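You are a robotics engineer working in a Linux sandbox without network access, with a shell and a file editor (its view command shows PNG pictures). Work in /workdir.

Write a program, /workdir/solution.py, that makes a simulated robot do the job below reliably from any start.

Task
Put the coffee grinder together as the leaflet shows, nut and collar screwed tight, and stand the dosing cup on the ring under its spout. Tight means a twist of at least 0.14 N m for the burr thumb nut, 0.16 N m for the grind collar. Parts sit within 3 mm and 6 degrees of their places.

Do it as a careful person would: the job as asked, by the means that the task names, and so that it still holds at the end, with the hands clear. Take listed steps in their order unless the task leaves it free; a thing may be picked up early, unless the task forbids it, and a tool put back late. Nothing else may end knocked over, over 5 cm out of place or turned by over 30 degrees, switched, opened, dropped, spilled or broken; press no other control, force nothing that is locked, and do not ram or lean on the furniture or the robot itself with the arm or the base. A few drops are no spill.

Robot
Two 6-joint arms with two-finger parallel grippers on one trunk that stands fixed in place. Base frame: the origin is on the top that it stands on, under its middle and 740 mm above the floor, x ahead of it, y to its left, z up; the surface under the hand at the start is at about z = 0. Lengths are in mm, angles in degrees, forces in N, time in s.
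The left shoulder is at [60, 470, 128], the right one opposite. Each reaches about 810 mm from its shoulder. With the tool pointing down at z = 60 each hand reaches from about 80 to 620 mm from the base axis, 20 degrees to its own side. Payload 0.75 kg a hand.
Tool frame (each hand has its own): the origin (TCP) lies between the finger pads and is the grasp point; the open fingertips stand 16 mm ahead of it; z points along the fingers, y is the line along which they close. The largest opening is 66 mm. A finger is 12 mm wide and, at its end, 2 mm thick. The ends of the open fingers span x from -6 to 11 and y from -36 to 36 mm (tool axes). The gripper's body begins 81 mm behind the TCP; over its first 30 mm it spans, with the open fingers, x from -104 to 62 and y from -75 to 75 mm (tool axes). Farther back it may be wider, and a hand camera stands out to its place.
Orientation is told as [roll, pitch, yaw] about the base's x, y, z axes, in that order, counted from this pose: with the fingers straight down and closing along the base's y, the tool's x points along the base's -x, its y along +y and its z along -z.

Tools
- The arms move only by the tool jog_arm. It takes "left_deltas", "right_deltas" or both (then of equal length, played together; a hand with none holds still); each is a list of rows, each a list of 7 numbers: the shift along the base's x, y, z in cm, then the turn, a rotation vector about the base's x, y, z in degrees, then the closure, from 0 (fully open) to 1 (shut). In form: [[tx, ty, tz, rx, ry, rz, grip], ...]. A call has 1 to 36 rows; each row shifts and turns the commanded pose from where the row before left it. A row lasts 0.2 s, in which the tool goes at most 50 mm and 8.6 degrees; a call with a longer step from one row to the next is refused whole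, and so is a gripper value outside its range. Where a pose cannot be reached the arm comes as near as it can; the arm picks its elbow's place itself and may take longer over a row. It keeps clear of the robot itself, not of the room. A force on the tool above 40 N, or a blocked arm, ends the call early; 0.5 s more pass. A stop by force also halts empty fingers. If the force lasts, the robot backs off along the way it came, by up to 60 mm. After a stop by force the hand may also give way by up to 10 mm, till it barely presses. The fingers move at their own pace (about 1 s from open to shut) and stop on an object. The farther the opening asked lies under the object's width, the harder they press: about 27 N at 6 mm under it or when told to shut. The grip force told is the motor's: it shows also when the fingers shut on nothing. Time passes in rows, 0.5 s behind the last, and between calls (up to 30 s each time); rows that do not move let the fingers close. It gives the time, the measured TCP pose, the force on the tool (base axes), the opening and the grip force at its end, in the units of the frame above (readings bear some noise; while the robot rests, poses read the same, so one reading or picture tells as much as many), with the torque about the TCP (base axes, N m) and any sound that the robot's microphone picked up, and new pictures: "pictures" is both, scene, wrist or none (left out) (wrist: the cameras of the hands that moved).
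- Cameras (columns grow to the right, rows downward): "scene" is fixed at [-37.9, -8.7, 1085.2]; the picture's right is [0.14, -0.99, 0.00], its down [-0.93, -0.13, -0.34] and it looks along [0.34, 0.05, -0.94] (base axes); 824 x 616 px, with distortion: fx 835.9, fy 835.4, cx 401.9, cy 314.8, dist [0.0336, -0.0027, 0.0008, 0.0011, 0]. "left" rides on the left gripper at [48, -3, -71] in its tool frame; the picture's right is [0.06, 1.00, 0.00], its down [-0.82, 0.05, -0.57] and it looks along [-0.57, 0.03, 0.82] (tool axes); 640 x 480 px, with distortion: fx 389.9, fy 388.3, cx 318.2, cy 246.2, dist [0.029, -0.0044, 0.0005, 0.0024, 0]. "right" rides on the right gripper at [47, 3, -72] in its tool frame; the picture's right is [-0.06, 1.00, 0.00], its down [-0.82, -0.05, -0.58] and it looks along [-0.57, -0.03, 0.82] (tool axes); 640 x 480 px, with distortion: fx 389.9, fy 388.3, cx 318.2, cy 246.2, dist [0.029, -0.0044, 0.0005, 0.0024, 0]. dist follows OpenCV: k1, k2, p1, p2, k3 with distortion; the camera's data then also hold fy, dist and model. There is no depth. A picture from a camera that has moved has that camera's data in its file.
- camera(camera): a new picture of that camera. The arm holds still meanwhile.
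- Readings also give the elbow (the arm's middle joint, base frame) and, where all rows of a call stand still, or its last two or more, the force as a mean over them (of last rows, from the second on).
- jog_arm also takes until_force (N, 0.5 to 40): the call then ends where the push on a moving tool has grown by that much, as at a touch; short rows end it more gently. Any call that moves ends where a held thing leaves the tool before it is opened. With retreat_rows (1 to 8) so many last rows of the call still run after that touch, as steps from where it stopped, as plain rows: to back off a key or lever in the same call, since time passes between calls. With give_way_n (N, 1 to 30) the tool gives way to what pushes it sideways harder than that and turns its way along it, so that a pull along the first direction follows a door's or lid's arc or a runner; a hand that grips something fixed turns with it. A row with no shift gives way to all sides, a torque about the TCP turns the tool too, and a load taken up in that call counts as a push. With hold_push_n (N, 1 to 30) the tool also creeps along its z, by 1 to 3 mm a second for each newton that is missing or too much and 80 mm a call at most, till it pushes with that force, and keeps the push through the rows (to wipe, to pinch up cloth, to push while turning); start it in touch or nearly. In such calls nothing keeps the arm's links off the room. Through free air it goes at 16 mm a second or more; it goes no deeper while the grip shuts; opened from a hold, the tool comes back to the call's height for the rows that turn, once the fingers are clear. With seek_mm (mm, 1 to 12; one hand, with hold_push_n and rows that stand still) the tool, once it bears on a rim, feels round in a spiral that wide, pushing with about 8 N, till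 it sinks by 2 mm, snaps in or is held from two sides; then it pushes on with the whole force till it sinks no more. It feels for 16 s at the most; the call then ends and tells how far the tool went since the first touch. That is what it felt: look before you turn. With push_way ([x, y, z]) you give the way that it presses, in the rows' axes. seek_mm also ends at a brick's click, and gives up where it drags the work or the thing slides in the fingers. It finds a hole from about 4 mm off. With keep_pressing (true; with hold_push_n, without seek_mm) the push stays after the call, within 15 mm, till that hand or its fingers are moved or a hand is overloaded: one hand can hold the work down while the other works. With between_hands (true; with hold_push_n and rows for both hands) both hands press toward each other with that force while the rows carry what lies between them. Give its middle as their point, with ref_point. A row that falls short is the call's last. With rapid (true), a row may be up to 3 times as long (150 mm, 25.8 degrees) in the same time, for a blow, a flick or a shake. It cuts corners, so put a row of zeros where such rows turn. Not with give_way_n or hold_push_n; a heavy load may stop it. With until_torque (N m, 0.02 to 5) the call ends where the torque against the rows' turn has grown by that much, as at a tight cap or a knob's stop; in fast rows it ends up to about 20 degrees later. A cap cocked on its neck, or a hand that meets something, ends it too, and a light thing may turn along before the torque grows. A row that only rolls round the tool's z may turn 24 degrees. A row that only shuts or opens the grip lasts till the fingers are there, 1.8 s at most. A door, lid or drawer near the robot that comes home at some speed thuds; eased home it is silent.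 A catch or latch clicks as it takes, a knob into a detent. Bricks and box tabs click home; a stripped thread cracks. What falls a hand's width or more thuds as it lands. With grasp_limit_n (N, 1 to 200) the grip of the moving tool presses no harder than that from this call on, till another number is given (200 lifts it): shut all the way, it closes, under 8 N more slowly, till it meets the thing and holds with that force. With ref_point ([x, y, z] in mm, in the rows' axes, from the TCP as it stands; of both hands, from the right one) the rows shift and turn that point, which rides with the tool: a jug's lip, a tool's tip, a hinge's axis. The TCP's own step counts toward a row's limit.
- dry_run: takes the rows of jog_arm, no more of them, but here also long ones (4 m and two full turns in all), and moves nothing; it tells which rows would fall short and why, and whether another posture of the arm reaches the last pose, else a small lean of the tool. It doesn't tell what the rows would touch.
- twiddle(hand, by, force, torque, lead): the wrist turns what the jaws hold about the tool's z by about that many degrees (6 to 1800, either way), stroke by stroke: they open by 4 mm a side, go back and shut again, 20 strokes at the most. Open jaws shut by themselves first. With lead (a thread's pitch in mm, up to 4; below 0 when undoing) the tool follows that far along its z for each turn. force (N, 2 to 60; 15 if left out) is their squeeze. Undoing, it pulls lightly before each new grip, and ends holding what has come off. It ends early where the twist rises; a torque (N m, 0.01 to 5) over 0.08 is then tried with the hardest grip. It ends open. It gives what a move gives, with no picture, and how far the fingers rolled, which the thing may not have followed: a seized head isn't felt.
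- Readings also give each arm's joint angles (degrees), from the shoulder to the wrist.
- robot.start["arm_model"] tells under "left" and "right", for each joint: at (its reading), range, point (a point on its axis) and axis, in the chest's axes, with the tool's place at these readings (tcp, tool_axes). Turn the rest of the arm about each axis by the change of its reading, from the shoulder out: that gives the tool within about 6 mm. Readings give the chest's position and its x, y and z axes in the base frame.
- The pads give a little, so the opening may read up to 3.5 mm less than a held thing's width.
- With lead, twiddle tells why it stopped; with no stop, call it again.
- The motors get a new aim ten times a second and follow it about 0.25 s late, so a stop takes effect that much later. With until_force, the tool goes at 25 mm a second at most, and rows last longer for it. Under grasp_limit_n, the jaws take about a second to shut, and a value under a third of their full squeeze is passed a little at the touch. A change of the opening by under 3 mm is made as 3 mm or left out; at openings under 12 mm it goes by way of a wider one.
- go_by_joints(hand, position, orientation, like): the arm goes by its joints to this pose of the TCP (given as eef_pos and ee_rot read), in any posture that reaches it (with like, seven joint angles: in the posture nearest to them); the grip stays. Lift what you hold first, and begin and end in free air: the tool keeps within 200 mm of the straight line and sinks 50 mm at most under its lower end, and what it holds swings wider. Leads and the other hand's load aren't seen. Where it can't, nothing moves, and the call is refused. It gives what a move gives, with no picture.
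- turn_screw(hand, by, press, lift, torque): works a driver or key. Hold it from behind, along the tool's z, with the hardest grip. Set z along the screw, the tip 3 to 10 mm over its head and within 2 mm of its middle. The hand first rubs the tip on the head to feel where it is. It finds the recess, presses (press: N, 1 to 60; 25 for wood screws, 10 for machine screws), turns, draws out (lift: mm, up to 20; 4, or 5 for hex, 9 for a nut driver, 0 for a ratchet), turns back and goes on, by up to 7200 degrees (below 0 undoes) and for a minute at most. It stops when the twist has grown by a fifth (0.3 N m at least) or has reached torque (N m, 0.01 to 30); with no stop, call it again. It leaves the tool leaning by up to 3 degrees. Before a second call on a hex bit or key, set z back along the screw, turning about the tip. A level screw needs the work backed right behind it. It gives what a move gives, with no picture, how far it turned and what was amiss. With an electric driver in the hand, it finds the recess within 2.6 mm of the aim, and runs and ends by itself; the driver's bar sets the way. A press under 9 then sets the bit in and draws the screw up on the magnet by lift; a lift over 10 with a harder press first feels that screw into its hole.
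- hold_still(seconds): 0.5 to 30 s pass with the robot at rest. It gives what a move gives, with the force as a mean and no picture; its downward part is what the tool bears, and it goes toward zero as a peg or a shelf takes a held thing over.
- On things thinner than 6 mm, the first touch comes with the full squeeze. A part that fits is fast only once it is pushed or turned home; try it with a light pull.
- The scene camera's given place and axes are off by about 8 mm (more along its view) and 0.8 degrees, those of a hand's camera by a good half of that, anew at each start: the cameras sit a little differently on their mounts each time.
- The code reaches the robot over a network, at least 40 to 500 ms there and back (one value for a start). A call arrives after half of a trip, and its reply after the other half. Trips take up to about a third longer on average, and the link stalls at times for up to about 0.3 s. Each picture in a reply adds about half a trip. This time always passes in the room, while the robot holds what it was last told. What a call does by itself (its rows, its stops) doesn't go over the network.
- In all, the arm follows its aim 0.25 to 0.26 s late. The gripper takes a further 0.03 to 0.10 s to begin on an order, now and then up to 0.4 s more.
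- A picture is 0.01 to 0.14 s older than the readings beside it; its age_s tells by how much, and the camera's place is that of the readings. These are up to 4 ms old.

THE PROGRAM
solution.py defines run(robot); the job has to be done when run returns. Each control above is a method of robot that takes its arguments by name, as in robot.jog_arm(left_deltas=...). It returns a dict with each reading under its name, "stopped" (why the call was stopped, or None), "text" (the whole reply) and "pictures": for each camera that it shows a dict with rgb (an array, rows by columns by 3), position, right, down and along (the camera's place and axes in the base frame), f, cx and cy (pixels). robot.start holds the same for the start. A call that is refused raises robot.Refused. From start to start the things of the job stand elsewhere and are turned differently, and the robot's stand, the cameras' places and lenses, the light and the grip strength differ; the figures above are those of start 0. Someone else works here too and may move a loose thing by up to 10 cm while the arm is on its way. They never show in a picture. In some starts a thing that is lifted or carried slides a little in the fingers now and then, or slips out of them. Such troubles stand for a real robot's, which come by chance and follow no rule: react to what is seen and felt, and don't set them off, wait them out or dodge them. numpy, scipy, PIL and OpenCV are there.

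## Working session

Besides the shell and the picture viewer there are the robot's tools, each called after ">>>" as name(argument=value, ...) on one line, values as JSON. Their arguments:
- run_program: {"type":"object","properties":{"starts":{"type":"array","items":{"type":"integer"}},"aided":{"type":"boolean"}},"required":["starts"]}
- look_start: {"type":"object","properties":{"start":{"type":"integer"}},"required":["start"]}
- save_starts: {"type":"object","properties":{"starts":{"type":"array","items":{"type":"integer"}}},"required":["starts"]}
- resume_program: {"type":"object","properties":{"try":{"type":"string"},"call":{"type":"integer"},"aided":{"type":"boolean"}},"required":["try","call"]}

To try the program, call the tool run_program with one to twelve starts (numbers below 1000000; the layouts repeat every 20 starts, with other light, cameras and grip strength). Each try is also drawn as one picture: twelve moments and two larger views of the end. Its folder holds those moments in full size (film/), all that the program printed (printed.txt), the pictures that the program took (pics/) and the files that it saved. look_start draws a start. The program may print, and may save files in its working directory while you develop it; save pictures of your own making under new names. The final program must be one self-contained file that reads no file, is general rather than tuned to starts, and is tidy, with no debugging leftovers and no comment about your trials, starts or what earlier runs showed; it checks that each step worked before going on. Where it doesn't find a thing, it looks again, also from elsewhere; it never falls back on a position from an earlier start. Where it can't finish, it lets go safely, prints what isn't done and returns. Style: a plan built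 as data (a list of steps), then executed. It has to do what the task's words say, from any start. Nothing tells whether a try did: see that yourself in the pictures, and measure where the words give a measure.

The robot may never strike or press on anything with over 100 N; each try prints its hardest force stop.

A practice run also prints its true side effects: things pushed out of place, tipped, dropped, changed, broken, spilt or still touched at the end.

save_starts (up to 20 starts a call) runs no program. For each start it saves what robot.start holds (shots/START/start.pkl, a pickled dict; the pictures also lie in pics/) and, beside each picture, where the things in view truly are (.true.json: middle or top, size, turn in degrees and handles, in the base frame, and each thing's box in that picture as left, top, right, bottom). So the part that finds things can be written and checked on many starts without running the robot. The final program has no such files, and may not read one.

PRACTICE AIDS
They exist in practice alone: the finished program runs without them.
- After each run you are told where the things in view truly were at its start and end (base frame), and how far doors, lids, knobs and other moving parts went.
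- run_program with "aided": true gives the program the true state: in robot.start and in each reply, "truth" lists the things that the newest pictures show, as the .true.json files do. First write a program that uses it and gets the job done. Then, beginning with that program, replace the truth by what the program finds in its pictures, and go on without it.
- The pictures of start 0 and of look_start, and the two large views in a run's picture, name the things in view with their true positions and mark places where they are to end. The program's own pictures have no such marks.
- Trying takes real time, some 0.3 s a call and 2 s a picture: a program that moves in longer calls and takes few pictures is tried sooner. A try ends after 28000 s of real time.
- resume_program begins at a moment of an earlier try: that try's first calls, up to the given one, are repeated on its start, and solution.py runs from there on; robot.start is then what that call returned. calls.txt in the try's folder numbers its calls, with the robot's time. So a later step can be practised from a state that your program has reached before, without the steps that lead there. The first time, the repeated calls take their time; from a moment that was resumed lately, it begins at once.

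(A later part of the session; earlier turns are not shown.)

```bash
cd /workdir; sed -n 1,400p src/70_skills.py
```

```text
# ---------------------------------------------------------------- looking

SURVEY = [((260, 380), -10, -10), ((440, 470), -150, 0), ((440, 470), -70, 0), ((370, 180), 60, 0),
          ((370, 180), -15, 0), ((370, 180), -90, 0), ((260, 120), -200, 0), ((110, 240), -30, -10),
          ((110, 240), -80, -10)]


def wake(cell):
    """Takes both arms to rest, and learns from its own fingers how each camera is mounted."""
    for arm in cell.arms.values():
        drawn_in = np.r_[arm.q[0], RESTING[arm.hand][1:]]
        arm.command(drawn_in)
        arm.move([drawn_in, RESTING[arm.hand]])
    for arm in cell.arms.values():
        place = Place(Fingers(0), np.eye(4), spread(.02, .02, .02, .02), hand=arm.hand)
        for opening, depths in ((FULL_OPENING, (-12, -6, 0, 6, 12)), (20, (0,))):
            arm.set_opening(opening)
            picture = cell.snapshot(arm)
            seen, covariance = cell.world.expect(picture, place)
            fit = locate(picture, Fingers(arm.opening), [shift(d * Z) @ seen for d in depths], covariance, keep=5)
            note("  fingers", arm.hand, fit and fit.support)
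            if fit and fit.support > .45:
                cell.world.record(picture, place, fit)
                cell.world.adjust()
        arm.set_opening(FULL_OPENING)


def survey(cell, twist):
    """Pictures of the whole table; the twist varies the views."""
    pictures = []
    for arm in cell.arms.values():
        arm.other.rest()
        side = SIDE[arm.hand]
        for (x, y), yaw, tilt in SURVEY:
            postures = [arm.rig.joints(tool_pose([x, y * side, z], (yaw + twist) * side, tilt)) for z in (320, 370)]
            for q in [q for q in postures if comfort(q) >= 0 and arm.room().clearance(q)[0] > 30][:1]:
                arm.travel(q)
                pictures.append(cell.picture(arm))
        arm.rest()
    return pictures


def picture_from(arm, target, distance, yaw, tilt):
    """A picture of a target from near this view, or None if the arm finds no such view."""
    q = viewpoint(arm, target, distance, yaw, tilt)
    if q is None:
        return None
    arm.travel(q)
    return arm.cell.picture(arm)


def view(arm, things, target, distance, yaw, tilt):
    """Looks at things from near this view; tells for each whether it shows."""
    picture = picture_from(arm, target, distance, yaw, tilt)
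    return [picture and arm.cell.world.follow(picture, thing) for thing in things]


def pictures_around(cell, spot, distance, height=0, tilt=0):
    """Pictures of what is around a spot at this height over the table, from several sides."""
    pictures, nearest = [], min(norm(spot - rig.shoulder) for rig in cell.world.rigs.values())
    for arm in cell.arms.values():
        heading = bearing(spot - arm.rig.shoulder)
        for turned in (-60, 0, 60) if norm(spot - arm.rig.shoulder) < max(400 + distance * 1.2, nearest + 50) else ():
            arm.other.rest()
            pictures.append(picture_from(arm, np.r_[spot[:2], height], distance, heading + turned, tilt))
    return list(filter(None, pictures))


def forget(thing, spot):
    note("  FORGET", thing.name, spot)
    thing.place, thing.last_spot = None, spot


def rule_out(thing):
    """Takes a thing off the map, and distrusts the spot from then on."""
    thing.misses += (thing.middle,)
    forget(thing, thing.middle)


def recover_place(cell, thing):
    """Seeks a thing that is not on the map: near where it last was, all over the table, then on the grinder."""
    if thing.place:
        return
    last, grinder = thing.last_spot, cell.world.grinder
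    searches = [(partial(pictures_around, cell, last, 330), 180, 0)] * bool(last.any())
    searches += [(partial(survey, cell, twist), 1000, 0) for twist in (20, -25)]
    if grinder.place and last[2] > Grinder.FLOOR:
        searches += [(partial(pictures_around, cell, grinder.middle, 240, level), 180, level)
                     for level in Grinder.LEDGES]
    for search, within, level in searches:
        pictures = search()
        for _ in range(3):
            if not find(cell.world, pictures, thing, last, within, level):
                break
            spot = thing.middle
            if find(cell.world, pictures_around(cell, spot, 190 + thing.shape.radius, level), thing, spot, 40, level):
                note("  FOUND", thing.name, thing.middle, thing.place.pose[:3, 2], truth(cell, thing))
                return
            thing.misses += (spot,)
    raise Trouble(f"the {thing.name} is nowhere to be seen")


def review(cell):
    """Looks over the table again, and seeks the things that have been moved."""
    pictures = survey(cell, 0)
    for thing in on_table(cell.world):
        note("   backing", thing.name, backing(cell.world, pictures, thing, thing.place))
        if backing(cell.world, pictures, thing, thing.place) < .5:
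            forget(thing, thing.middle)
    for thing in cell.world.things.values():
        with suppress(Trouble):
            recover_place(cell, thing)


def measure_grinder(cell):
    """Looks at the grinder from several sides with both cameras."""
    grinder, shown = cell.world.grinder, []
    for arm in cell.arms.values():
        arm.other.rest()
        for turned, distance, tilt in ((-45, 260, 20), (45, 260, 20), (0, 230, 40)):
            target = apply(grinder.place.pose, Grinder.SEAT * Z)
            shown += view(arm, [grinder], target, distance, bearing(target - arm.rig.shoulder) + turned, tilt)
    if not any(shown):
        forget(grinder, grinder.middle)
        raise Trouble("the grinder is not where it was")


def take_stock(cell):
    """Maps the table, and the grinder from close by."""
    world = cell.world
    pictures = survey(cell, 0)
    if not find(world, pictures, world.grinder):
        pictures += survey(cell, 20)
    for thing in world.things.values():
        if not thing.place:
            find(world, pictures, thing)
    if not world.grinder.place:
        raise Trouble("the grinder is nowhere to be seen")
    find_wall(world, pictures)
    note("MAP", world.wall, [(t.name, t.place and t.place.pose[:2, 3].round()) for t in world.things.values()])
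    del pictures
    for thing in world.things.values():
        if thing.width:
            recover_place(cell, thing)
    measure_grinder(cell)


# ---------------------------------------------------------------- taking and setting down

def scout(cell, arm, part, distance, yaw, tilt):
    """Looks at a part and its surroundings before the hand goes nearer; tells whether the part shows."""
    picture = picture_from(arm, part.middle, distance + part.width / 2, yaw, tilt)
    shown = picture and cell.world.follow(picture, part)
    if picture and part.reviews < 2 and disturbed(cell.world, picture, part):
        note("DISTURBED", part.name, distance, "call", cell.robot.n)
        part.reviews += 1
        if arm.room().clearance(arm.rig.joints(shift(LIFT * Z) @ arm.tool))[0] > 15:
            arm.rise(LIFT)
        review(cell)
        raise Trouble(f"things have been moved near the {part.name}")
    return shown


def comes_loose(arm):
    """Pulls lightly upwards, and tells whether the hand gets anywhere."""
    before = arm.tool
    arm.push([arm.joints(shift(10 * Z) @ before)])
    return arm.tool[2, 3] > before[2, 3] + 3.5


def pick(cell, part, grasp):
    arm = grasp.arm
    arm.other.rest()
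    arm.set_opening(FULL_OPENING)
    pose, fallen = grasp.on(part), not upright(part.place.pose)
    hover = shift(4 * fallen * Z)
    yaw, tilt = bearing(pose[:3, 1]) - 90, max(np.arcsin(pose[2, 0]) / -DEG, 0)
    side = np.sign((bearing(part.middle - arm.rig.shoulder) - yaw + 180) % 360 - 179.9)
    views = (300, yaw + 30 * side, 0), (190, yaw + 55 * side, tilt), (160, yaw, tilt)
    shown = [scout(cell, arm, part, *each) for each in views]
    there = any(shown[1:]) and shown[-1] is not False
    if there:
        arm.set_opening(grasp.opening)
        arm.approach(grasp.on(part))
        there = cell.look(arm, part) != [False]
    if there:
        arm.glide(hover @ grasp.on(part))
        cell.look(arm, part)
        arm.settle(hover @ grasp.on(part), PINCH, .7, 1)
        if fallen:
            arm.push([arm.joints(grasp.on(part))])
        arm.set_opening(0, grasp_limit_n=part.squeeze)
        note("  grip", arm.opening, arm.reading("gripper_force"), truth(cell, part))
    if not (there and arm.grips(part)):
        arm.set_opening(grasp.opening)
        arm.withdraw()
        rule_out(part)
        raise Trouble(f"the {part.name} is not where it was")
    part.taken_from = part.place.pose @ grasp.stance
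    part.hold(arm.hand, grasp.held(part), .6 + fallen, 1)
    cell.look(arm, part)
    if part.taken_from[2, 3] > 100 and not comes_loose(arm):
        let_go(arm, part)
        raise Trouble(f"the {part.name} is stuck on the grinder")
    arm.rise(LIFT)
    check_hold(arm, part)
    note("  held", arm.opening, truth(cell, part))


def check_hold(arm, part, *others):
    """Feels whether the part is still in the hand, and looks how it sits there."""
    if not arm.grips(part):
        raise Trouble(f"the {part.name} has slipped from the {arm.hand} hand")
    return arm.cell.look(arm, *others, part)


def regain(cell):
    """After a mishap: notes what has left a hand."""
    for arm in cell.arms.values():
        part = arm.load
        if part and not arm.grips(part):
            forget(part, apply(arm.tool, PINCH))
            arm.set_opening(FULL_OPENING)


def let_go(arm, part, pressing=True):
    """Stops pressing, opens the fingers, leaving the part where it is, and backs the hand off."""
    pose, part.left_by = arm.tool @ part.place.pose, (arm, arm.q)
    if pressing:
        arm.push([arm.q])
    arm.set_opening(part.width + 7)
    part.put(pose, SEATED, LOOSE)
    arm.glide(arm.tool @ shift(-BACK * Z))


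def set_down(arm, part):
    """Puts the held part on a free spot of the table, as nearly upright as the grip allows, or else back."""
    choices = *table_goals(arm.cell.world, part), [table_goal(part.taken_from)]
    options = (best_course(arm, part, inv(part.place.pose), goals) for goals in choices)
    course = next((course for effort, course in options if np.isfinite(effort)), None)
    if course is None:
        raise Trouble(f"there is no place to set the {part.name} down")
    high, low, spot = course.way
    note("SET DOWN", part.name, course.base.place.pose[:3, 3], course.base.place.pose[:3, 2])
    arm.travel(arm.joints(course.tool(high)))
    check_hold(arm, part)
    course.glide(low, 2, 1.5)
    course.press(spot - 4 * unit(low))
    check_hold(arm, part)
    let_go(arm, part)
    if upright(course.base.place.pose):
        part.put(shift(part.place.pose[:3, 3] * (1, 1, 0)), spread(3, .2, .2, .01))
    else:
        arm.snags.append(arm.q)
        arm.withdraw()
        forget(part, part.middle)


def set_aside(cell, part, goals, makeshift):
    """Moves a part to a clear spot, and keeps it on the map; tells whether a hand could take it."""
    grasp = choose_grasp(cell, part, goals, makeshift)
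    if grasp:
        note("MAKE ROOM", part.name, makeshift, grasp.opening - part.width - 18)
        part.times_moved += 1
        try:
            pick(cell, part, grasp)
            set_down(grasp.arm, part)
        finally:
            regain(cell)
            recover_place(cell, part)
    return bool(grasp)


def make_room(cell, part):
    """Sets aside a part that only a makeshift grasp reaches, or a part that crowds it.

    If neither can be done, the part is likely not where it seemed.
    """
    world = cell.world
    itself = [(part, goals, True) for goals in table_goals(world, part)]
    others = [(other, next(table_goals(world, other)), False) for other in neighbours(world, part, 110) if other.width]
    moves = others + itself if upright(part.place.pose) else itself + others
    if not any(set_aside(cell, *move) for move in sorted(moves, key=lambda move: move[0].times_moved)):
        rule_out(part)
        raise Trouble(f"neither hand can take the {part.name}")


def fetch(cell, part, goals):
    """Gets a part into a hand that can bring it to one of the goals, by way of the table if need be."""
    for _ in range(4):
        recover_place(cell, part)
        if not part.place.hand:
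            part.righting = len(part.handles) > 1 and not upright(part.place.pose)
            choices = [] if part.righting else goals, *table_goals(cell.world, part)
            grasp = next(filter(None, (choose_grasp(cell, part, some) for some in choices)), None)
            if grasp is None:
                make_room(cell, part)
                continue
            pick(cell, part, grasp)
        arm = cell.arms[part.place.hand]
        effort, course = best_course(arm, part, inv(part.place.pose), goals)
        if np.isfinite(effort) and not part.righting:
            return course
        set_down(arm, part)
    raise Trouble(f"neither hand can bring the {part.name} to its place")


# ---------------------------------------------------------------- fitting parts

@dataclass
class Seat:
    """A part's place in the grinder's frame. Its foot passes a loose mouth, then the rim of the close fit."""
    foot: np.ndarray
    rim: float
    mouth: float

    def at(self, height):
        return np.r_[self.foot[:2], height]

    def goals(self, grinder, twist=0):
        heights = (grinder.shape.height + 25, self.mouth + 7, self.foot[2])
        return [Goal(grinder, np.array([self.at(z) for z in heights]), twist)]


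def jostle(thing):
    """Allows for a small slide of a thing that has been touched."""
    thing.put(thing.place.pose, spread(1, .01, .01, .5))


def line_up(cell, course, foot):
    """Holds a part over its place, measures it against the grinder with both cameras, and brings it near."""
    arm, part, grinder = course.arm, course.part, cell.world.grinder
    arm.other.rest()
    arm.travel(arm.joints(course.tool(course.way[0])))
    shown = check_hold(arm, part, grinder)[:1]
    target = apply(grinder.place.pose, (course.way[0] + foot) / 2)
    heading = bearing(target - arm.other.rig.shoulder)
    to_closing_line = (bearing(arm.tool[:3, 1]) - heading + 90) % 180 - 90
    arm.other.set_opening(FULL_OPENING)
    shown += view(arm.other, [grinder, part], target, 220, heading + to_closing_line / 2, 35)[:1]
    arm.other.rest()
    if not any(shown):
        forget(grinder, target)
        raise Trouble("the grinder is not where it was")
    course.glide(foot, 1.5, 2)
    check_hold(arm, part, grinder)
    note("  lined up", course.foot, shown, truth(cell, part))


def enter(cell, course, seat):
    """Presses a part's foot into the opening of its seat. If it slides off on the rim, it is set on anew."""
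    beside = 0 * Z
    for _ in range(4):
        course.glide(seat.at(seat.rim + 2.5) - beside / 5, .45, 1)
        course.press(seat.at(seat.rim - 4.5) - beside / 5)
        beside = (course.foot - seat.foot) * (1, 1, 0)
        if course.foot[2] < seat.rim - 2 or norm(beside) < 1.8:
            return
        note("  BESIDE", beside)
        course.arm.rise(7)
        check_hold(course.arm, course.part, cell.world.grinder)


def lower(cell, course, seat):
    """Works a part down into its seat. Where it stalls it is rubbed about; from half way it may drop in."""
    arm, part, depth, stalls = course.arm, course.part, seat.foot[2], 0
    deep_enough = depth + np.clip((seat.rim - depth) / 3, 2.5, 5)
    line_up(cell, course, seat.at(seat.mouth + 7))
    enter(cell, course, seat)
    while (height := course.foot[2]) > (deep_enough if stalls else depth + 1) and stalls < 5:
        target = max(height - 7, depth - 3)
        if stalls:
            course.rub(seat.at(target - stalls), .7 * stalls)
        else:
            course.press(seat.at(target))
        if course.foot[2] > max((height + target) / 2, depth + 1):
            stalls += 1
            check_hold(arm, part)
    check_hold(arm, part)
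    jostle(cell.world.grinder)
    note("  lowered", course.foot, stalls, truth(cell, part))
    if course.foot[2] > max(deep_enough, (seat.rim + depth) / 2):
        arm.snags.append(arm.q)
        arm.rise(course.way[0][2] - course.foot[2])
        raise Trouble(f"the {part.name} does not go in")


def glances(arm, part):
    """Looks at a part on the grinder from where the hand is, then from other sides.

    Yields each picture, and whether the part shows in it.
    """
    world, target = arm.cell.world, part.middle
    for each, turned in [(arm, 0), *product((arm, arm.other), (45, -45))]:
        if turned:
            each.other.rest()
            each.set_opening(FULL_OPENING)
            picture = picture_from(each, target, 170, bearing(target - each.rig.shoulder) + turned, 25)
```

```bash
cd /workdir; sed -n 400,670p src/70_skills.py; cat exp/lab.py; cat exp/drop.py
```

```text
            picture = picture_from(each, target, 170, bearing(target - each.rig.shoulder) + turned, 25)
        else:
            picture = arm.cell.picture(arm)
        if picture:
            world.follow(picture, world.grinder)
            yield picture, world.follow(picture, part)


def sits(cell, part, foot):
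    """Whether the map has a part at this place of the grinder."""
    placed = inv(cell.world.grinder.place.pose) @ part.place.pose
    note("  sits", part.name, placed[:3, 3] - foot, between(placed[:3, 2], Z), truth(cell, part))
    return not part.place.hand and norm(placed[:3, 3] - foot) < 2.8 and between(placed[:3, 2], Z) < 6


def confirm(cell, arm, part, foot):
    """Checks that a part sits at its place, and counts it to the grinder from then on."""
    world, spring = cell.world, isinstance(part.shape, Coil)
    part.put(world.grinder.place.pose @ shift(foot), SEATED, None if spring else LOOSE)
    arm.set_opening(FULL_OPENING)
    seen, evidence = False, 0
    for picture, shown in glances(arm, part):
        evidence += coil_evidence(world, picture, part) if spring else 1
        if shown and evidence > 0:
            seen = True
            if sits(cell, part, foot):
                world.count_to_grinder(part, foot)
                return
    if not seen:
        forget(part, part.middle)
    raise Trouble(f"the {part.name} does not sit right")


def insert(cell, part, seat):
    course = fetch(cell, part, seat.goals(cell.world.grinder))
    lower(cell, course, seat)
    let_go(course.arm, part)
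    confirm(cell, course.arm, part, seat.foot)


def look_for_lid(cell, lid, seat):
    """Seeks the lid on the hopper: in its seat, or overturned on the rim."""
    world, grinder = cell.world, cell.world.grinder
    pictures = pictures_around(cell, grinder.place.pose[:3, 3], 190, seat.rim, 25)
    lid.place = None
    for picture in pictures:
        world.follow(picture, grinder)
    overturned = shift((seat.rim + LID_SHOULDER) * Z) @ turn(Y, 180)
    places = [Place(LID, grinder.place.pose @ shift(seat.foot), LOOSE)]
    places += [at_rest(lid, grinder.place.pose @ shift(spot) @ overturned)
               for spot in (0 * Z, *circle(0 * Z, 12, 8)[:, :3])]
    merits = [backing(world, pictures, lid, place) for place in places]
    note("  LID", len(pictures), np.array(merits))
    if max(merits) > .55:
        lid.place = places[np.argmax(merits)]
        sight_in_all(world, pictures, lid)
    else:
        forget(lid, grinder.place.pose[:3, 3])


def keep_lid_on(cell, lid, seat):
    """The lid lies loose, so it is looked at once more, and put on again if it has come off."""
    if not lid.place or lid.middle[2] > Grinder.FLOOR:
        look_for_lid(cell, lid, seat)
    if not (lid.place and sits(cell, lid, seat.foot)):
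        insert(cell, lid, seat)


# ---------------------------------------------------------------- screwing

@dataclass
class Thread:
    """A thread on the grinder's axis, whose last turns are made in steps split this finely.

    It is tight once, in so many grips, the twist has been up by rise (N m) over so many steps.
    """
    start: Seat
    end: float
    pitch: float
    split: int
    rise: float
    steps: int
    grips: int


FIRST_TURN, MOST_RISE = 96, .27


def start_thread(cell, part, thread):
    """Sets a part on its thread, gives it a first turn and pulls to see that it has caught."""
    seat = thread.start
    course = fetch(cell, part, seat.goals(cell.world.grinder, FIRST_TURN))
    arm = course.arm
    if seat.rim - seat.foot[2] > 3:
        lower(cell, course, seat)
    else:
        line_up(cell, course, seat.at(seat.mouth + 7))
        course.glide(seat.at(seat.rim + 2.5), .45, 1)
        course.press(seat.foot - 3 * Z)
        course.rub(seat.foot - 3 * Z, 1.2)
    arm.anchor()
    foot = course.foot
    arm.push([arm.joints(course.tool(foot - 3 * Z, angle)) for angle in range(6, FIRST_TURN + 1, 6)])
    note("   turned", course.foot, arm.opening)
    course.spin -= FIRST_TURN
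    course.press(course.foot + 10 * Z)
    jostle(cell.world.grinder)
    check_hold(arm, part)
    note("   pulled", course.foot, truth(cell, part))
    if course.foot[2] > seat.foot[2] + 3.5:
        arm.rise(course.way[0][2] - course.foot[2])
        raise Trouble(f"the {part.name} has not caught its thread")
    let_go(arm, part)
    part.put(cell.world.grinder.place.pose @ shift(seat.foot), SEATED, LOOSE)


def height_on_axis(cell, part):
    """How high a part sits on the grinder's axis; infinite if it is elsewhere."""
    if not part.place or part.place.hand:
        return np.inf
    placed = inv(cell.world.grinder.place.pose) @ part.place.pose
    return placed[2, 3] if norm(placed[:2, 3]) < 4 and between(placed[:3, 2], Z) < 12 else np.inf


def take_up(cell, part, thread, stroke):
    """Takes a new grip on a part that is on its thread, at the start of a stroke."""
    arm, grinder = stroke.arm, cell.world.grinder
    jostle(grinder)
    part.put(grinder.place.pose @ shift(stroke.height * Z), SEATED, LOOSE)
    shown = cell.look(arm, grinder, part)[1]
    note("   ", truth(cell, part))
    if shown is not False and height_on_axis(cell, part) < thread.start.rim + 2:
        stroke.height = max(height_on_axis(cell, part), thread.end)
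        arm.settle(stroke.tool(stroke.spins[0]), PINCH, .8, 1.2)
        arm.set_opening(0, grasp_limit_n=part.squeeze)
        if arm.grips(part):
            return
    arm.set_opening(part.width + 10)
    raise Trouble(f"the {part.name} is not on its thread")


def bites(stroke, thread, usual, rises, split):
    """Turns step by step, and stops where the twist has risen over its usual values."""
    for twist, easy in zip(stroke.twists(split), np.repeat(usual, split)):
        rises.append(twist - easy)
        if rises[-1] > MOST_RISE or sum(rises[-thread.steps:]) > thread.rise * thread.steps:
            note("  BITE", np.array(rises[-thread.steps:]))
            rises.clear()
            return True
    note("  rises", np.array(rises[-len(usual) * split:]))
    return False


def tighten(cell, part, thread):
    """Turns a part down its thread, stroke by stroke, until it is tight."""
    stroke = best_stroke(cell, part, height_on_axis(cell, part), thread.end)
    arm, first, last = stroke.arm, *stroke.spins[[0, -1]]
    note("STROKE", arm.hand, between(stroke.grip[:3, 2], -Z), first - last)
    arm.other.rest()
    arm.set_opening(part.width + 10)
    arm.approach(stroke.tool(first))
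    cell.look(arm, cell.world.grinder, part)
    arm.glide(stroke.tool(first))
    easy, rises, tight, sink = [list(stroke.twists())], [], 0, thread.pitch * (first - last) / 360
    for _ in range(int(2 * (stroke.height - thread.end) / sink) + 10):
        arm.move(stroke.postures(stroke.spin, first))
        take_up(cell, part, thread, stroke)
        left, usual = stroke.height - thread.end, np.median(easy, axis=0)
        if left < sink + 1.5:
            tight += bites(stroke, thread, usual, rises, thread.split) and left < sink + 1
        elif len(easy) > 2:
            arm.push(stroke.postures(first, last), 20)
        elif not bites(stroke, thread, usual, rises, 1):
            easy.append(usual + rises[-len(usual):])
        note("  stroke", stroke.height, apply(inv(cell.world.grinder.place.pose) @ arm.tool, PINCH), arm.opening, arm.reading("gripper_force"), truth(cell, part))
        arm.set_opening(part.width + 10)
        if tight >= thread.grips and left < 1:
            jostle(cell.world.grinder)
            arm.glide(arm.tool @ shift(-BACK * Z))
            confirm(cell, arm, part, thread.end * Z)
            return
        stroke.height = max(stroke.height - sink, thread.end)
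    raise Trouble(f"the {part.name} does not come tight")


def look_over(cell, part):
    """Measures the grinder anew, which may have slid, and then a part that should sit on its axis."""
    grinder = cell.world.grinder
    grinder.put(grinder.place.pose, 1.5 * SHOVED)
    measure_grinder(cell)
    part.put(grinder.place.pose @ shift(part.place.pose[2, 3] * Z), SEATED, LOOSE)
    if not any(shown for _, shown in glances(cell.arms["right"], part)):
        forget(part, part.middle)


def screw_on(cell, part, thread):
    if part.place and not part.place.hand and part.middle[2] > Grinder.FLOOR:
        look_over(cell, part)
    if height_on_axis(cell, part) > thread.start.rim + 2:
        start_thread(cell, part, thread)
    tighten(cell, part, thread)


# ---------------------------------------------------------------- the cup

def cup_goals(cell, cup):
    """The ways in under the spout that are clear for the cup."""
    grinder, room = cell.world.grinder, planning_room(cell.arms["left"], cup, FULL_OPENING)
    over, ways = Grinder.RING + 5 * Z, []
    for side in (-Y, X, -X, unit(X - Y), unit(-X - Y)):
        way = np.array([over + 55 * side + 30 * Z, over + 55 * side, over + 28 * side, over, Grinder.RING])
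        if room.distance(apply(grinder.place.pose, way[:3, None] + cup.shape.skin)).min() > 3:
            ways.append(way)
    return [Goal(grinder, way) for way in ways]


def off_ring(cell, cup):
    """How far the cup stands from the middle of the ring; infinite if it is not let go or not on the map."""
    if not (cup.left_by and cup.place) or cup.place.hand:
        return np.inf
    return norm((inv(cell.world.grinder.place.pose) @ cup.place.pose)[:2, 3] - Grinder.RING[:2])


def bring_cup(cell, cup):
    course = fetch(cell, cup, cup_goals(cell, cup))
    line_up(cell, course, course.way[1])
    course.glide(course.way[-2], 1, 1.5)
    check_hold(course.arm, cup, cell.world.grinder)
    return course


def retake_cup(cell, cup):
    """Grips the cup just as it was let go, so that the errors of the arm cancel when it is shifted."""
    arm, q = cup.left_by
    pose = shift(-Z) @ arm.rig.tool(q)
    arm.other.rest()
    arm.set_opening(cup.width + 7)
    arm.approach(pose)
    arm.glide(pose @ shift(-10 * Z))
    arm.settle(pose, PINCH, .7, 1)
    arm.set_opening(0, grasp_limit_n=cup.squeeze)
    if not arm.grips(cup):
        arm.set_opening(cup.width + 7)
        arm.withdraw()
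        rule_out(cup)
        raise Trouble("the cup is not where it was")
    cup.hold(arm.hand, inv(arm.tool) @ cup.place.pose, .6, 1)
    note("  retaken", arm.opening, truth(cell, cup))
    arm.rise(3.5)
    return Course(arm, cup, cell.world.grinder, None, 0)


def stand_cup(cell, cup):
    """Stands the cup on the ring and measures it against the ring from several sides. A new try shifts it."""
    grinder = cell.world.grinder
    course = retake_cup(cell, cup) if off_ring(cell, cup) < 15 else bring_cup(cell, cup)
    course.glide(Grinder.RING + 1.6 * Z, .45, .9)
    note("  settled", course.foot - Grinder.RING)
    let_go(course.arm, cup, pressing=False)
    jostle(grinder)
    cup.put(grinder.place.pose @ shift(Grinder.RING), spread(3, .5, .2, .01), None)
    course.arm.set_opening(FULL_OPENING)
    sightings = 0
    for _, shown in glances(course.arm, cup):
        note("  cup seen", shown, (inv(grinder.place.pose) @ cup.place.pose)[:3, 3] - Grinder.RING, truth(cell, cup))
        if (sightings := sightings + bool(shown)) == 3:
            break
    if not sightings:
        forget(cup, cup.middle)
    if off_ring(cell, cup) > 1.6:
        raise Trouble("the cup does not stand in the middle of the ring")
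def KD(th): return 'block' if 'block' in th.name else 'nut' if 'nut' in th.name else th.name.split()[0]
def gpose(t): return shift([*t['centre'][:2], 0]) @ turn(Z, t['yaw']) @ shift([0, 28, 0])
def truth(cell, thing):
    T = [t for t in cell.reply.get('truth') or [] if KIND.get(t['name']) == KD(thing)]
    if not T or not thing.place: return ''
    c = apply(cell.world.pose(thing.place, cell.joints), thing.shape.centre); t = min(T, key=lambda t: norm(c - t['centre']))
    g = [t for t in cell.reply['truth'] if t['name'] == 'coffee grinder']; G = cell.world.grinder.place
    if g and G and norm(c - G.pose[:3, 3]) < 330:
        return 'T: inG true %s est %s tilt %s yaw %s' % (apply(inv(gpose(g[-1])), t['centre']).round(1), apply(inv(G.pose), c).round(1), t['tilt'], t.get('yaw'))
    return 'T: est-true %s tilt %s yaw %s' % ((c - t['centre']).round(1), t['tilt'], t.get('yaw'))
def keep(cell, name):
    r, cell.robot = cell.robot, None; reply = cell.reply; cell.reply = {**reply, 'pictures': {}}
    pickle.dump(cell, open(name + '.pkl', 'wb')); cell.robot, cell.reply = r, reply; note('KEPT', name, 'call', r.n + getattr(cell, 'n0', 0), 't', cell.reply['t'])
def restore(rec, path, n0=0):
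    cell = pickle.load(open('/workdir/runs/' + path + '.pkl', 'rb')); cell.robot = rec; cell.reply = {**cell.reply, **rec.start}; cell.n0 = n0
    return cell
def execute(cell, first=0, last=99):
    for number, step in list(enumerate(PLAN))[first:last]:
        trouble = perform(cell, step)
        if trouble:
            print("Not done", step.task, trouble); break
        keep(cell, 's%d' % (number + 1))
    else: print("done")
    clear_hands(cell)
# test harness: lets each part go once on its way to the grinder
DROPPED=set();DICE=np.random.default_rng(int(time.time()))
_line_up=line_up
def line_up(cell,course,foot):
    arm,part=course.arm,course.part
    if part.name not in DROPPED:
        DROPPED.add(part.name);arm.other.rest();arm.withdraw();arm.anchor()
        path=arm.room().route(arm.q,arm.joints(course.tool(course.way[0])));rows,after=arm.rows(path,45)
        k=int(DICE.uniform(.1,1)*len(rows));rows=rows[:k+2]
        for r in rows[k:]:r[6]=max(0,1-(part.width+5)/66)
        for i in range(0,len(rows),36):cell.call('jog_arm',left_deltas=rows[i:i+36]) if arm.hand=='left' else cell.call('jog_arm',right_deltas=rows[i:i+36])
        arm.aim=after[len(rows)-1];arm.closure=rows[-1][6];arm.play([arm.aim]*8);arm.set_opening(0)
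        cell.call('camera',camera='scene');T=[(t['centre'],t['tilt']) for t in cell.reply.get('truth') or [] if KIND.get(t['name'])==KD(part)]
        note('DROP',part.name,k,len(after),apply(arm.tool,PINCH),T)
        raise Trouble('dropped')
    _line_up(cell,course,foot)
def go(rec):
    execute(Cell(rec))
```

```bash
cd /workdir; ls runs/072_start455; grep -n "" runs/072_start455/log.txt | sed -n 30,110p | cut -c1-220; sed -n 195,225p runs/072_start455/calls.txt | cut -c1-160; diff -r src src_s14 | head -300
```

```text
calls.txt
film
film.png
log.pkl
log.txt
pics
printed.txt
s1.pkl
s10.pkl
s11.pkl
s12.pkl
s13.pkl
s2.pkl
s3.pkl
s4.pkl
s5.pkl
s6.pkl
s7.pkl
s8.pkl
s9.pkl
solution.py
30:     follow right grinder [(np.float64(0.85), 1.2, 324), (np.float64(0.85), 0.8, 324)]
31:       same [0.04 0.03 0.03 0.   0.   0.02]
32:     follow right grinder [(np.float64(0.85), 1.8, 396), (np.float64(0.85), 1.3, 395)]
33:       same [-0.02 -0.04  0.   -0.02  0.02 -0.02]
34:     follow right grinder [(np.float64(0.8), 1.7, 250), (np.float64(0.8), 1.0, 250)]
35:       same [-0.02 -0.02  0.   -0.    0.02  0.01]
36:KEPT s2 call 63 t 164.5
37:== put the first spring into its pocket t 164.5
38:  grasp spring 1 9.06 ('right', 27.6, 28, array([ 0.23,  0.41, -0.88]))
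39:     follow right spring 1 [(np.float64(0.68), 3.3, 56), (np.float64(0.64), 2.5, 56)]
40:       same [-0.11  0.02  0.   -0.01  0.01 -0.  ]
41:     follow right spring 1 [(np.float64(0.78), 3.8, 56), (np.float64(0.78), 3.7, 56)]
42:       same [ 0.16  0.21 -0.    0.03  0.01 -0.  ]
43:     follow right spring 1 [(np.float64(0.75), 3.3, 56), (np.float64(0.6), 1.9, 56)]
44:       same [ 0.06 -0.01  0.06  0.01 -0.    0.  ]
45:     follow right spring 1 [(np.float64(0.73), 2.1, 56), (np.float64(0.75), 0.9, 56)]
46:       same [ 0.1  -0.13  0.   -0.   -0.01  0.  ]
47:     follow right spring 1 [(np.float64(0.7), 2.7, 56), (np.float64(0.7), 2.4, 56)]
48:       same [ 0.05 -0.06  0.    0.03 -0.02  0.  ]
49:   settle 2 [-0.01  0.43 -0.54]
50:  grip 8.6 25.5 T: inG true [-240.7  140.    13. ] est [-240.6  139.3   12.3] tilt 0 yaw 92.0
51:     track spring 1 [ 0.3  0.  -0.1 -0.8] 0.56 0.56
52:  held 8.6 T: inG true [-240.   138.8   57. ] est [-240.7  138.1   56.1] tilt 0 yaw 93.0
53:     follow right grinder [(np.float64(0.76), 1.7, 133), (np.float64(0.76), 1.2, 133)]
54:       same [-0.01 -0.01  0.01  0.    0.02  0.01]
55:     track spring 1 [0. 0. 0. 0.] 0.72 0.72
56:     follow left grinder [(np.float64(0.69), 0.8, 216), (np.float64(0.69), 0.3, 216)]
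57:       same [-0.02 -0.01  0.   -0.    0.01  0.01]
58:     follow left spring 1 [(np.float64(0.78), 1.2, 26)]
59:       same [-0.02  0.    0.05 -0.12 -0.27  0.  ]
60:   settle 1 [-0.85  1.01 -0.86]
61:     follow right grinder [(np.float64(0.76), 2.3, 169), (np.float64(0.76), 1.5, 169)]
62:       same [-0.   -0.02  0.02 -0.    0.01 -0.01]
63:     track spring 1 [0. 0. 0. 0.] 0.85 0.85
64:  lined up [ -1.02  23.37 152.08] [True, True] T: inG true [ -0.6  23.9 166. ] est [ -1.   23.4 165. ] tilt 1 yaw 141.0
65:   settle 1 [ 0.44 -0.16  0.06]
66:   press [  0.    24.   141.66] -> [  0.48  23.75 141.75] 8.6 [2.6, 1.5, 4.3]
67:   press [  0.    24.   134.75] -> [  0.35  23.54 134.54] 8.6 [1.9, 1.3, 4.4]
68:   press [  0.   24.  130.1] -> [ -0.18  23.93 133.57] 8.8 [1.3, -1.2, 11.4]
69:     track spring 1 [-0.1  0.  -0.   1. ] 0.63 0.62
70:  lowered [ -0.2   23.97 133.59] 0 T: inG true [ -0.3  24.9 148. ] est [ -0.2  23.9 146.5] tilt 0 yaw 141.0
71:     follow right grinder [(np.float64(0.77), 1.7, 213), (np.float64(0.77), 1.7, 213)]
72:       same [ 0.16 -0.17  0.   -0.    0.   -0.06]
73:     follow right spring 1 [(np.float64(0.76), 0.8, 34)]
74:       same [ 0.16 -0.04 -0.21 -0.1   0.1  -0.  ]
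75:  sits spring 1 [ 0.16  0.09 -0.21] 0.14 T: inG true [ -0.3  24.9 146. ] est [  0.2  24.1 145.8] tilt 0 yaw 141.0
76:KEPT s3 call 99 t 240.7
77:== put the second spring into its pocket t 240.7
78:  grasp spring 2 10.29 ('left', 27.6, 36, array([-0.35, -0.47, -0.81]))
79:     follow left spring 2 [(np.float64(0.68), 2.6, 56), (np.float64(0.68), 2.3, 56)]
80:       same [-0.23  0.02 -0.   -0.03  0.    0.  ]
81:     follow left spring 2 [(np.float64(0.73), 1.4, 56), (np.float64(0.73), 1.1, 56)]
82:       same [-0.04 -0.1   0.03 -0.02 -0.01 -0.  ]
83:     follow left spring 2 [(np.float64(0.76), 2.0, 56), (np.float64(0.76), 1.4, 56)]
84:       same [-0.08  0.14 -0.01 -0.02  0.    0.  ]
85:     follow left spring 2 [(np.float64(0.78), 3.8, 56), (np.float64(0.78), 3.5, 56)]
86:       same [-0.05 -0.06  0.04 -0.03  0.01 -0.  ]
87:     follow left spring 2 [(np.float64(0.74), 2.2, 56), (np.float64(0.74), 0.9, 56)]
88:       same [-0.01 -0.06  0.03 -0.01  0.    0.  ]
89:   settle 1 [-0.68 -0.23 -0.56]
90:  grip 8.6 26.5 T: est-true [ 3.8 -4.  -0.2] tilt 0 yaw -35.0
91:     track spring 2 [0.1 0.  0.  0. ] 0.72 0.71
92:  held 8.6 T: est-true [ 3.8 -4.  -0.4] tilt 0 yaw -35.0
93:     follow left grinder [(np.float64(0.74), 2.1, 222), (np.float64(0.74), 1.4, 221)]
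94:       same [-0.15 -0.16  0.   -0.    0.    0.13]
95:     SLID spring 2 [ 0.4   0.65 -5.   -2.8 ] 0.24 0.02
96:     follow right grinder [(np.float64(0.8), 0.7, 257), (np.float64(0.8), 0.6, 257)]
97:       same [ 0.01  0.03  0.    0.   -0.   -0.01]
98:     follow right spring 2 [(np.float64(0.88), 0.9, 24)]
99:       same [-0.31  0.    0.96  0.1   0.53 -0.  ]
100:   settle 0 [-0.01 -0.94  0.62]
101:     follow left grinder [(np.float64(0.76), 1.5, 142), (np.float64(0.76), 0.7, 142)]
102:       same [-0.08  0.02  0.    0.    0.    0.02]
103:     track spring 2 [ 0.    0.05  0.   -0.4 ] 0.65 0.65
104:  lined up [-20.24 -12.03 152.62] [True, True] T: inG true [-19.6 -12.4 166. ] est [-20.2 -12.  165.5] tilt 0 yaw 17.0
105:   settle 4 [ 0.11 -0.12 -0.53]
106:   press [-20.78 -12.   141.07] -> [-20.18 -11.47 145.38] 8.6 [5.3, -12.1, 5.4]
107:     track spring 2 [-0.1  -0.05  0.1   0.2 ] 0.69 0.69
108:   press [-20.78 -12.   137.18] -> [-21.36 -11.53 135.44] 8.6 [3.6, -13.4, 0.5]
109:     track spring 2 [ 0.2   0.05 -0.   -1.4 ] 0.64 0.63
110:  lowered [-21.36 -11.54 135.64] 1 T: inG true [-20.3 -11.2 149. ] est [-21.3 -11.5 148.5] tilt 0 yaw 17.0
195 450.2 s jog_arm
196 452.6 s jog_arm
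197 454.2 s jog_arm
198 455.6 s jog_arm
199 456.9 s jog_arm
200 458.3 s jog_arm
201 459.6 s jog_arm
202 461.2 s jog_arm
203 462.7 s jog_arm
204 464.7 s jog_arm
205 465.8 s jog_arm
206 470.6 s jog_arm
207 471.8 s jog_arm
208 476.4 s jog_arm
209 477.6 s jog_arm
210 482.4 s jog_arm
211 483.5 s jog_arm
212 488.7 s jog_arm
213 489.9 s jog_arm
214 498.4 s jog_arm
215 499.6 s jog_arm
216 501.6 s jog_arm
217 503.3 s jog_arm
218 505.7 s jog_arm
219 507.9 s jog_arm
220 509.1 s jog_arm
221 511.8 s go_by_joints
222 514.5 s jog_arm
223 515.6 s jog_arm
224 518.3 s jog_arm
225 519.5 s jog_arm
diff -r src/20_shapes.py src_s14/20_shapes.py
152d151
<     LEDGES = 127, 10.3
diff -r src/30_vision.py src_s14/30_vision.py
185c185
<     """How plainly a coil's turns show; None where the picture cannot resolve them."""
---
>     """From 0.5 to 1: how plainly a coil's turns show. Also 1 where the picture cannot resolve them."""
189a190,191
>     if pitch < 4.5 or usable.sum() < 40:
>         return 1
191c193
<     return abs(waves[usable].mean()) if pitch >= 4.5 and usable.sum() >= 40 else None
---
>     return min(.5 + 6 * abs(waves[usable].mean()), 1)
213,214c215
<     turns = winding(picture, shape, pose, others) if isinstance(shape, Coil) else None
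<     support = trust.mean() * (1 if turns is None else min(.5 + 6 * turns, 1))
---
>     support = trust.mean() * (winding(picture, shape, pose, others) if isinstance(shape, Coil) else 1)
diff -r src/55_finding.py src_s14/55_finding.py
11,12c11,12
< def resting(shape, rest, level=0):
<     """The pose of a shape that lies in this attitude on a top at this level, with its middle over the origin."""
---
> def resting(shape, rest):
>     """The pose of a shape that lies in this attitude on the table, with its middle over the origin."""
14c14
<     return shift(level * Z - np.r_[skin[:, :2].mean(0), 0 if upright(rest) else skin[:, 2].min() - .6]) @ rest
---
>     return shift(-np.r_[skin[:, :2].mean(0), 0 if upright(rest) else skin[:, 2].min() - .6]) @ rest
21,22c21,22
< def uncovered(picture, view, covers, level=0):
<     """The pixels in which none of the (shape, pose) pairs covers a top at this level."""
---
> def uncovered(picture, view, covers):
>     """The pixels that none of the (shape, pose) pairs covers."""
25,26c25
<         skin = skin[skin[:, 2] > level + 3] if level else skin
<         picture.hide(shown, apply(view, np.vstack([skin, skin * (1, 1, 0) + level * Z])), 1)
---
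>         picture.hide(shown, apply(view, np.vstack([skin, skin * (1, 1, 0)])), 1)
32c31
<     """Looks for the silhouette of a shape in a thing's colour, in several pictures at once.
---
>     """Looks over the table for the silhouette of a shape in a thing's colour, in several pictures at once."""
34,38c33,34
<     It looks on the table, or on the grinder's ledge at a higher level.
<     """
< 
<     def __init__(self, world, pictures, thing, shape, level=0):
<         self.shape, self.views, self.wall, self.level = shape, [], world.wall, level
---
>     def __init__(self, world, pictures, thing, shape):
>         self.shape, self.views, self.wall = shape, [], world.wall
46,48c42,43
<             ground = BARE if level else np.where(picture.coloured([TABLE]), BARE, OTHER)
<             marks = np.where(picture.coloured(thing.colours), HIT, ground)
<             self.views.append((picture, view, np.uint8(marks * uncovered(picture, view, self.solids, level))))
---
>             marks = np.where(picture.coloured(thing.colours), HIT, np.where(picture.coloured([TABLE]), BARE, OTHER))
>             self.views.append((picture, view, np.uint8(marks * uncovered(picture, view, self.solids))))
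76,77c71,72
<         """The likeliest poses near a spot, each with its contrast."""
<         rests = np.array([resting(self.shape, rest, self.level) for rest in rests])
---
>         """The likeliest poses on the table near a spot, each with its contrast."""
>         rests = np.array([resting(self.shape, rest) for rest in rests])
84,85c79,80
<         gaps = np.min([shape.distance(apply(inv(pose), spots)) for shape, pose in self.solids], axis=0)
<         spots = spots[(gaps > 0) & (gaps < (height - self.level + 3 if self.level else np.inf))]
---
>         for shape, pose in self.solids:
>             spots = spots[shape.distance(apply(inv(pose), spots)) > 0]
166,175d160
< def coil_evidence(world, picture, spring):
<     """Above zero if a spring's outline and turns show just where it should be; an empty pocket has edges too."""
<     others = world.blockers(picture, spring)
<     seen = world.expect(picture, spring.place)[0]
<     fit = locate(picture, spring.shape, [seen], np.diag(spread(.5, .5, 2, .01) ** 2), others)
<     turns = fit and winding(picture, spring.shape, fit.pose, others)
<     note("   coil", fit and fit.support, turns)
<     return fit.support + turns - .72 if turns else 0
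< 
< 
184,185c169
<         found += [(contrast, search.polish(spot @ resting(shape, rest, search.level), 0)[1])
<                   for rest in shape.rests[1:]]
---
>         found += [(contrast, search.polish(spot @ resting(shape, rest), 0)[1]) for rest in shape.rests[1:]]
189,190c173,174
< def find(world, pictures, thing, around=0 * Z, within=np.inf, level=0):
<     """Seeks a thing at one level, at its supposed place and within a range of a spot, and enters it in the map."""
---
> def find(world, pictures, thing, around=0 * Z, within=np.inf):
>     """Seeks a thing on the table, at its supposed place and within a range of a spot, and enters it in the map."""
194c178
<     search, axis = Search(world, pictures, thing, thing.shape, level), supposed[0][:3, 2] if supposed else Z
---
>     search, axis = Search(world, pictures, thing, thing.shape), supposed[0][:3, 2] if supposed else Z
diff -r src/60_planning.py src_s14/60_planning.py
18,19c18,19
< def off_floor(poses, part):
<     """Raises tool poses a little where the fingertips would graze the top on which a part lies."""
---
> def off_table(poses):
>     """Raises tool poses a little where the fingertips would graze the table."""
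21,22c21
<     floor = apply(part.place.pose, part.shape.skin)[:, 2].min()
<     lowest = (poses[..., 2, :3] @ tips.T).min(-1) + poses[..., 2, 3] - floor * (floor > 5)
---
>     lowest = (poses[..., 2, :3] @ tips.T).min(-1) + poses[..., 2, 3]
43c42
<         return off_floor(part.place.pose @ self.stance @ self.grip, part)
---
>         return off_table(part.place.pose @ self.stance @ self.grip)
116c115
<     poses, opening = off_floor(pose @ stances @ hold, part), min(part.width + 18 + abs(skew) / 3, FULL_OPENING)
---
>     poses, opening = off_table(pose @ stances @ hold), min(part.width + 18 + abs(skew) / 3, FULL_OPENING)
diff -r src/70_skills.py src_s14/70_skills.py
83c83
<     """Seeks a thing that is not on the map: near where it last was, all over the table, then on the grinder."""
---
>     """Seeks a thing that is not on the map: near where it last was, then all over the table."""
86,92c86,89
<     last, grinder = thing.last_spot, cell.world.grinder
<     searches = [(partial(pictures_around, cell, last, 330), 180, 0)] * bool(last.any())
<     searches += [(partial(survey, cell, twist), 1000, 0) for twist in (20, -25)]
<     if grinder.place and last[2] > Grinder.FLOOR:
<         searches += [(partial(pictures_around, cell, grinder.middle, 240, level), 180, level)
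<                      for level in Grinder.LEDGES]
<     for search, within, level in searches:
---
>     last = thing.last_spot
>     searches = [(partial(pictures_around, cell, last, 330), 180)] * bool(last.any())
>     searches += [(partial(survey, cell, twist), 1000) for twist in (20, -25)]
>     for search, within in searches:
95c92
<             if not find(cell.world, pictures, thing, last, within, level):
---
>             if not find(cell.world, pictures, thing, last, within):
98c95
<             if find(cell.world, pictures_around(cell, spot, 190 + thing.shape.radius, level), thing, spot, 40, level):
---
>             if find(cell.world, pictures_around(cell, spot, 190 + thing.shape.radius), thing, spot, 40):
352,363c349,354
< def enter(cell, course, seat):
<     """Presses a part's foot into the opening of its seat. If it slides off on the rim, it is set on anew."""
<     beside = 0 * Z
<     for _ in range(4):
<         course.glide(seat.at(seat.rim + 2.5) - beside / 5, .45, 1)
<         course.press(seat.at(seat.rim - 4.5) - beside / 5)
<         beside = (course.foot - seat.foot) * (1, 1, 0)
<         if course.foot[2] < seat.rim - 2 or norm(beside) < 1.8:
<             return
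<         note("  BESIDE", beside)
<         course.arm.rise(7)
<         check_hold(course.arm, course.part, cell.world.grinder)
---
> def feel_in(course):
>     """Lets the robot feel for the opening that the part stands on."""
>     arm = course.arm
>     arm.play([arm.aim] * 10, hold_push_n=8, seek_mm=5, push_way=[0, 0, -1])
>     arm.aim, arm.anchored = arm.lead(arm.q, 0), False
>     note("   seek ->", course.foot, [l for l in arm.cell.reply["text"].split("\n") if not l.startswith(("left", "right", "chest", "t:"))])
367c358
<     """Works a part down into its seat. Where it stalls it is rubbed about; from half way it may drop in."""
---
>     """Works a part down into its seat. Where it stalls it is rubbed about, and at last the robot feels for the way."""
371c362
<     enter(cell, course, seat)
---
>     course.glide(seat.at(seat.rim + 2.5), .45, 1)
380a372,373
>     if course.foot[2] > deep_enough:
>         feel_in(course)
384c377
<     if course.foot[2] > max(deep_enough, (seat.rim + depth) / 2):
---
>     if course.foot[2] > deep_enough:
390,405c383,389
< def glances(arm, part):
<     """Looks at a part on the grinder from where the hand is, then from other sides.
< 
<     Yields each picture, and whether the part shows in it.
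<     """
<     world, target = arm.cell.world, part.middle
<     for each, turned in [(arm, 0), *product((arm, arm.other), (45, -45))]:
<         if turned:
<             each.other.rest()
<             each.set_opening(FULL_OPENING)
<             picture = picture_from(each, target, 170, bearing(target - each.rig.shoulder) + turned, 25)
<         else:
<             picture = arm.cell.picture(arm)
<         if picture:
<             world.follow(picture, world.grinder)
<             yield picture, world.follow(picture, part)
---
> def glances(arm, things, target):
>     """Looks at things from where the hand is, then from other sides; yields what each picture shows."""
>     yield arm.cell.look(arm, *things)
>     for each, turned in product((arm, arm.other), (45, -45)):
>         each.other.rest()
>         each.set_opening(FULL_OPENING)
>         yield view(each, things, target, 170, bearing(target - each.rig.shoulder) + turned, 25)
417,418c401,402
<     world, spring = cell.world, isinstance(part.shape, Coil)
<     part.put(world.grinder.place.pose @ shift(foot), SEATED, None if spring else LOOSE)
---
>     grinder = cell.world.grinder
>     part.put(grinder.place.pose @ shift(foot), SEATED, None if isinstance(part.shape, Coil) else LOOSE)
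420,427c404,409
<     seen, evidence = False, 0
<     for picture, shown in glances(arm, part):
<         evidence += coil_evidence(world, picture, part) if spring else 1
<         if shown and evidence > 0:
<             seen = True
<             if sits(cell, part, foot):
<                 world.count_to_grinder(part, foot)
<                 return
---
>     seen = False
>     for _, shown in glances(arm, [grinder, part], part.middle):
>         if shown and sits(cell, part, foot):
>             cell.world.count_to_grinder(part, foot)
>             return
>         seen = seen or shown
591c573
<     if not any(shown for _, shown in glances(cell.arms["right"], part)):
---
>     if not any(shown for _, shown in glances(cell.arms["right"], [grinder, part], part.middle)):
663,664c645,646
<     for _, shown in glances(course.arm, cup):
<         note("  cup seen", shown, (inv(grinder.place.pose) @ cup.place.pose)[:3, 3] - Grinder.RING, truth(cell, cup))
---
>     for _, shown in glances(course.arm, [grinder, cup], cup.middle):
>         note("  cup seen", _, shown, (inv(grinder.place.pose) @ cup.place.pose)[:3, 3] - Grinder.RING, truth(cell, cup))
```

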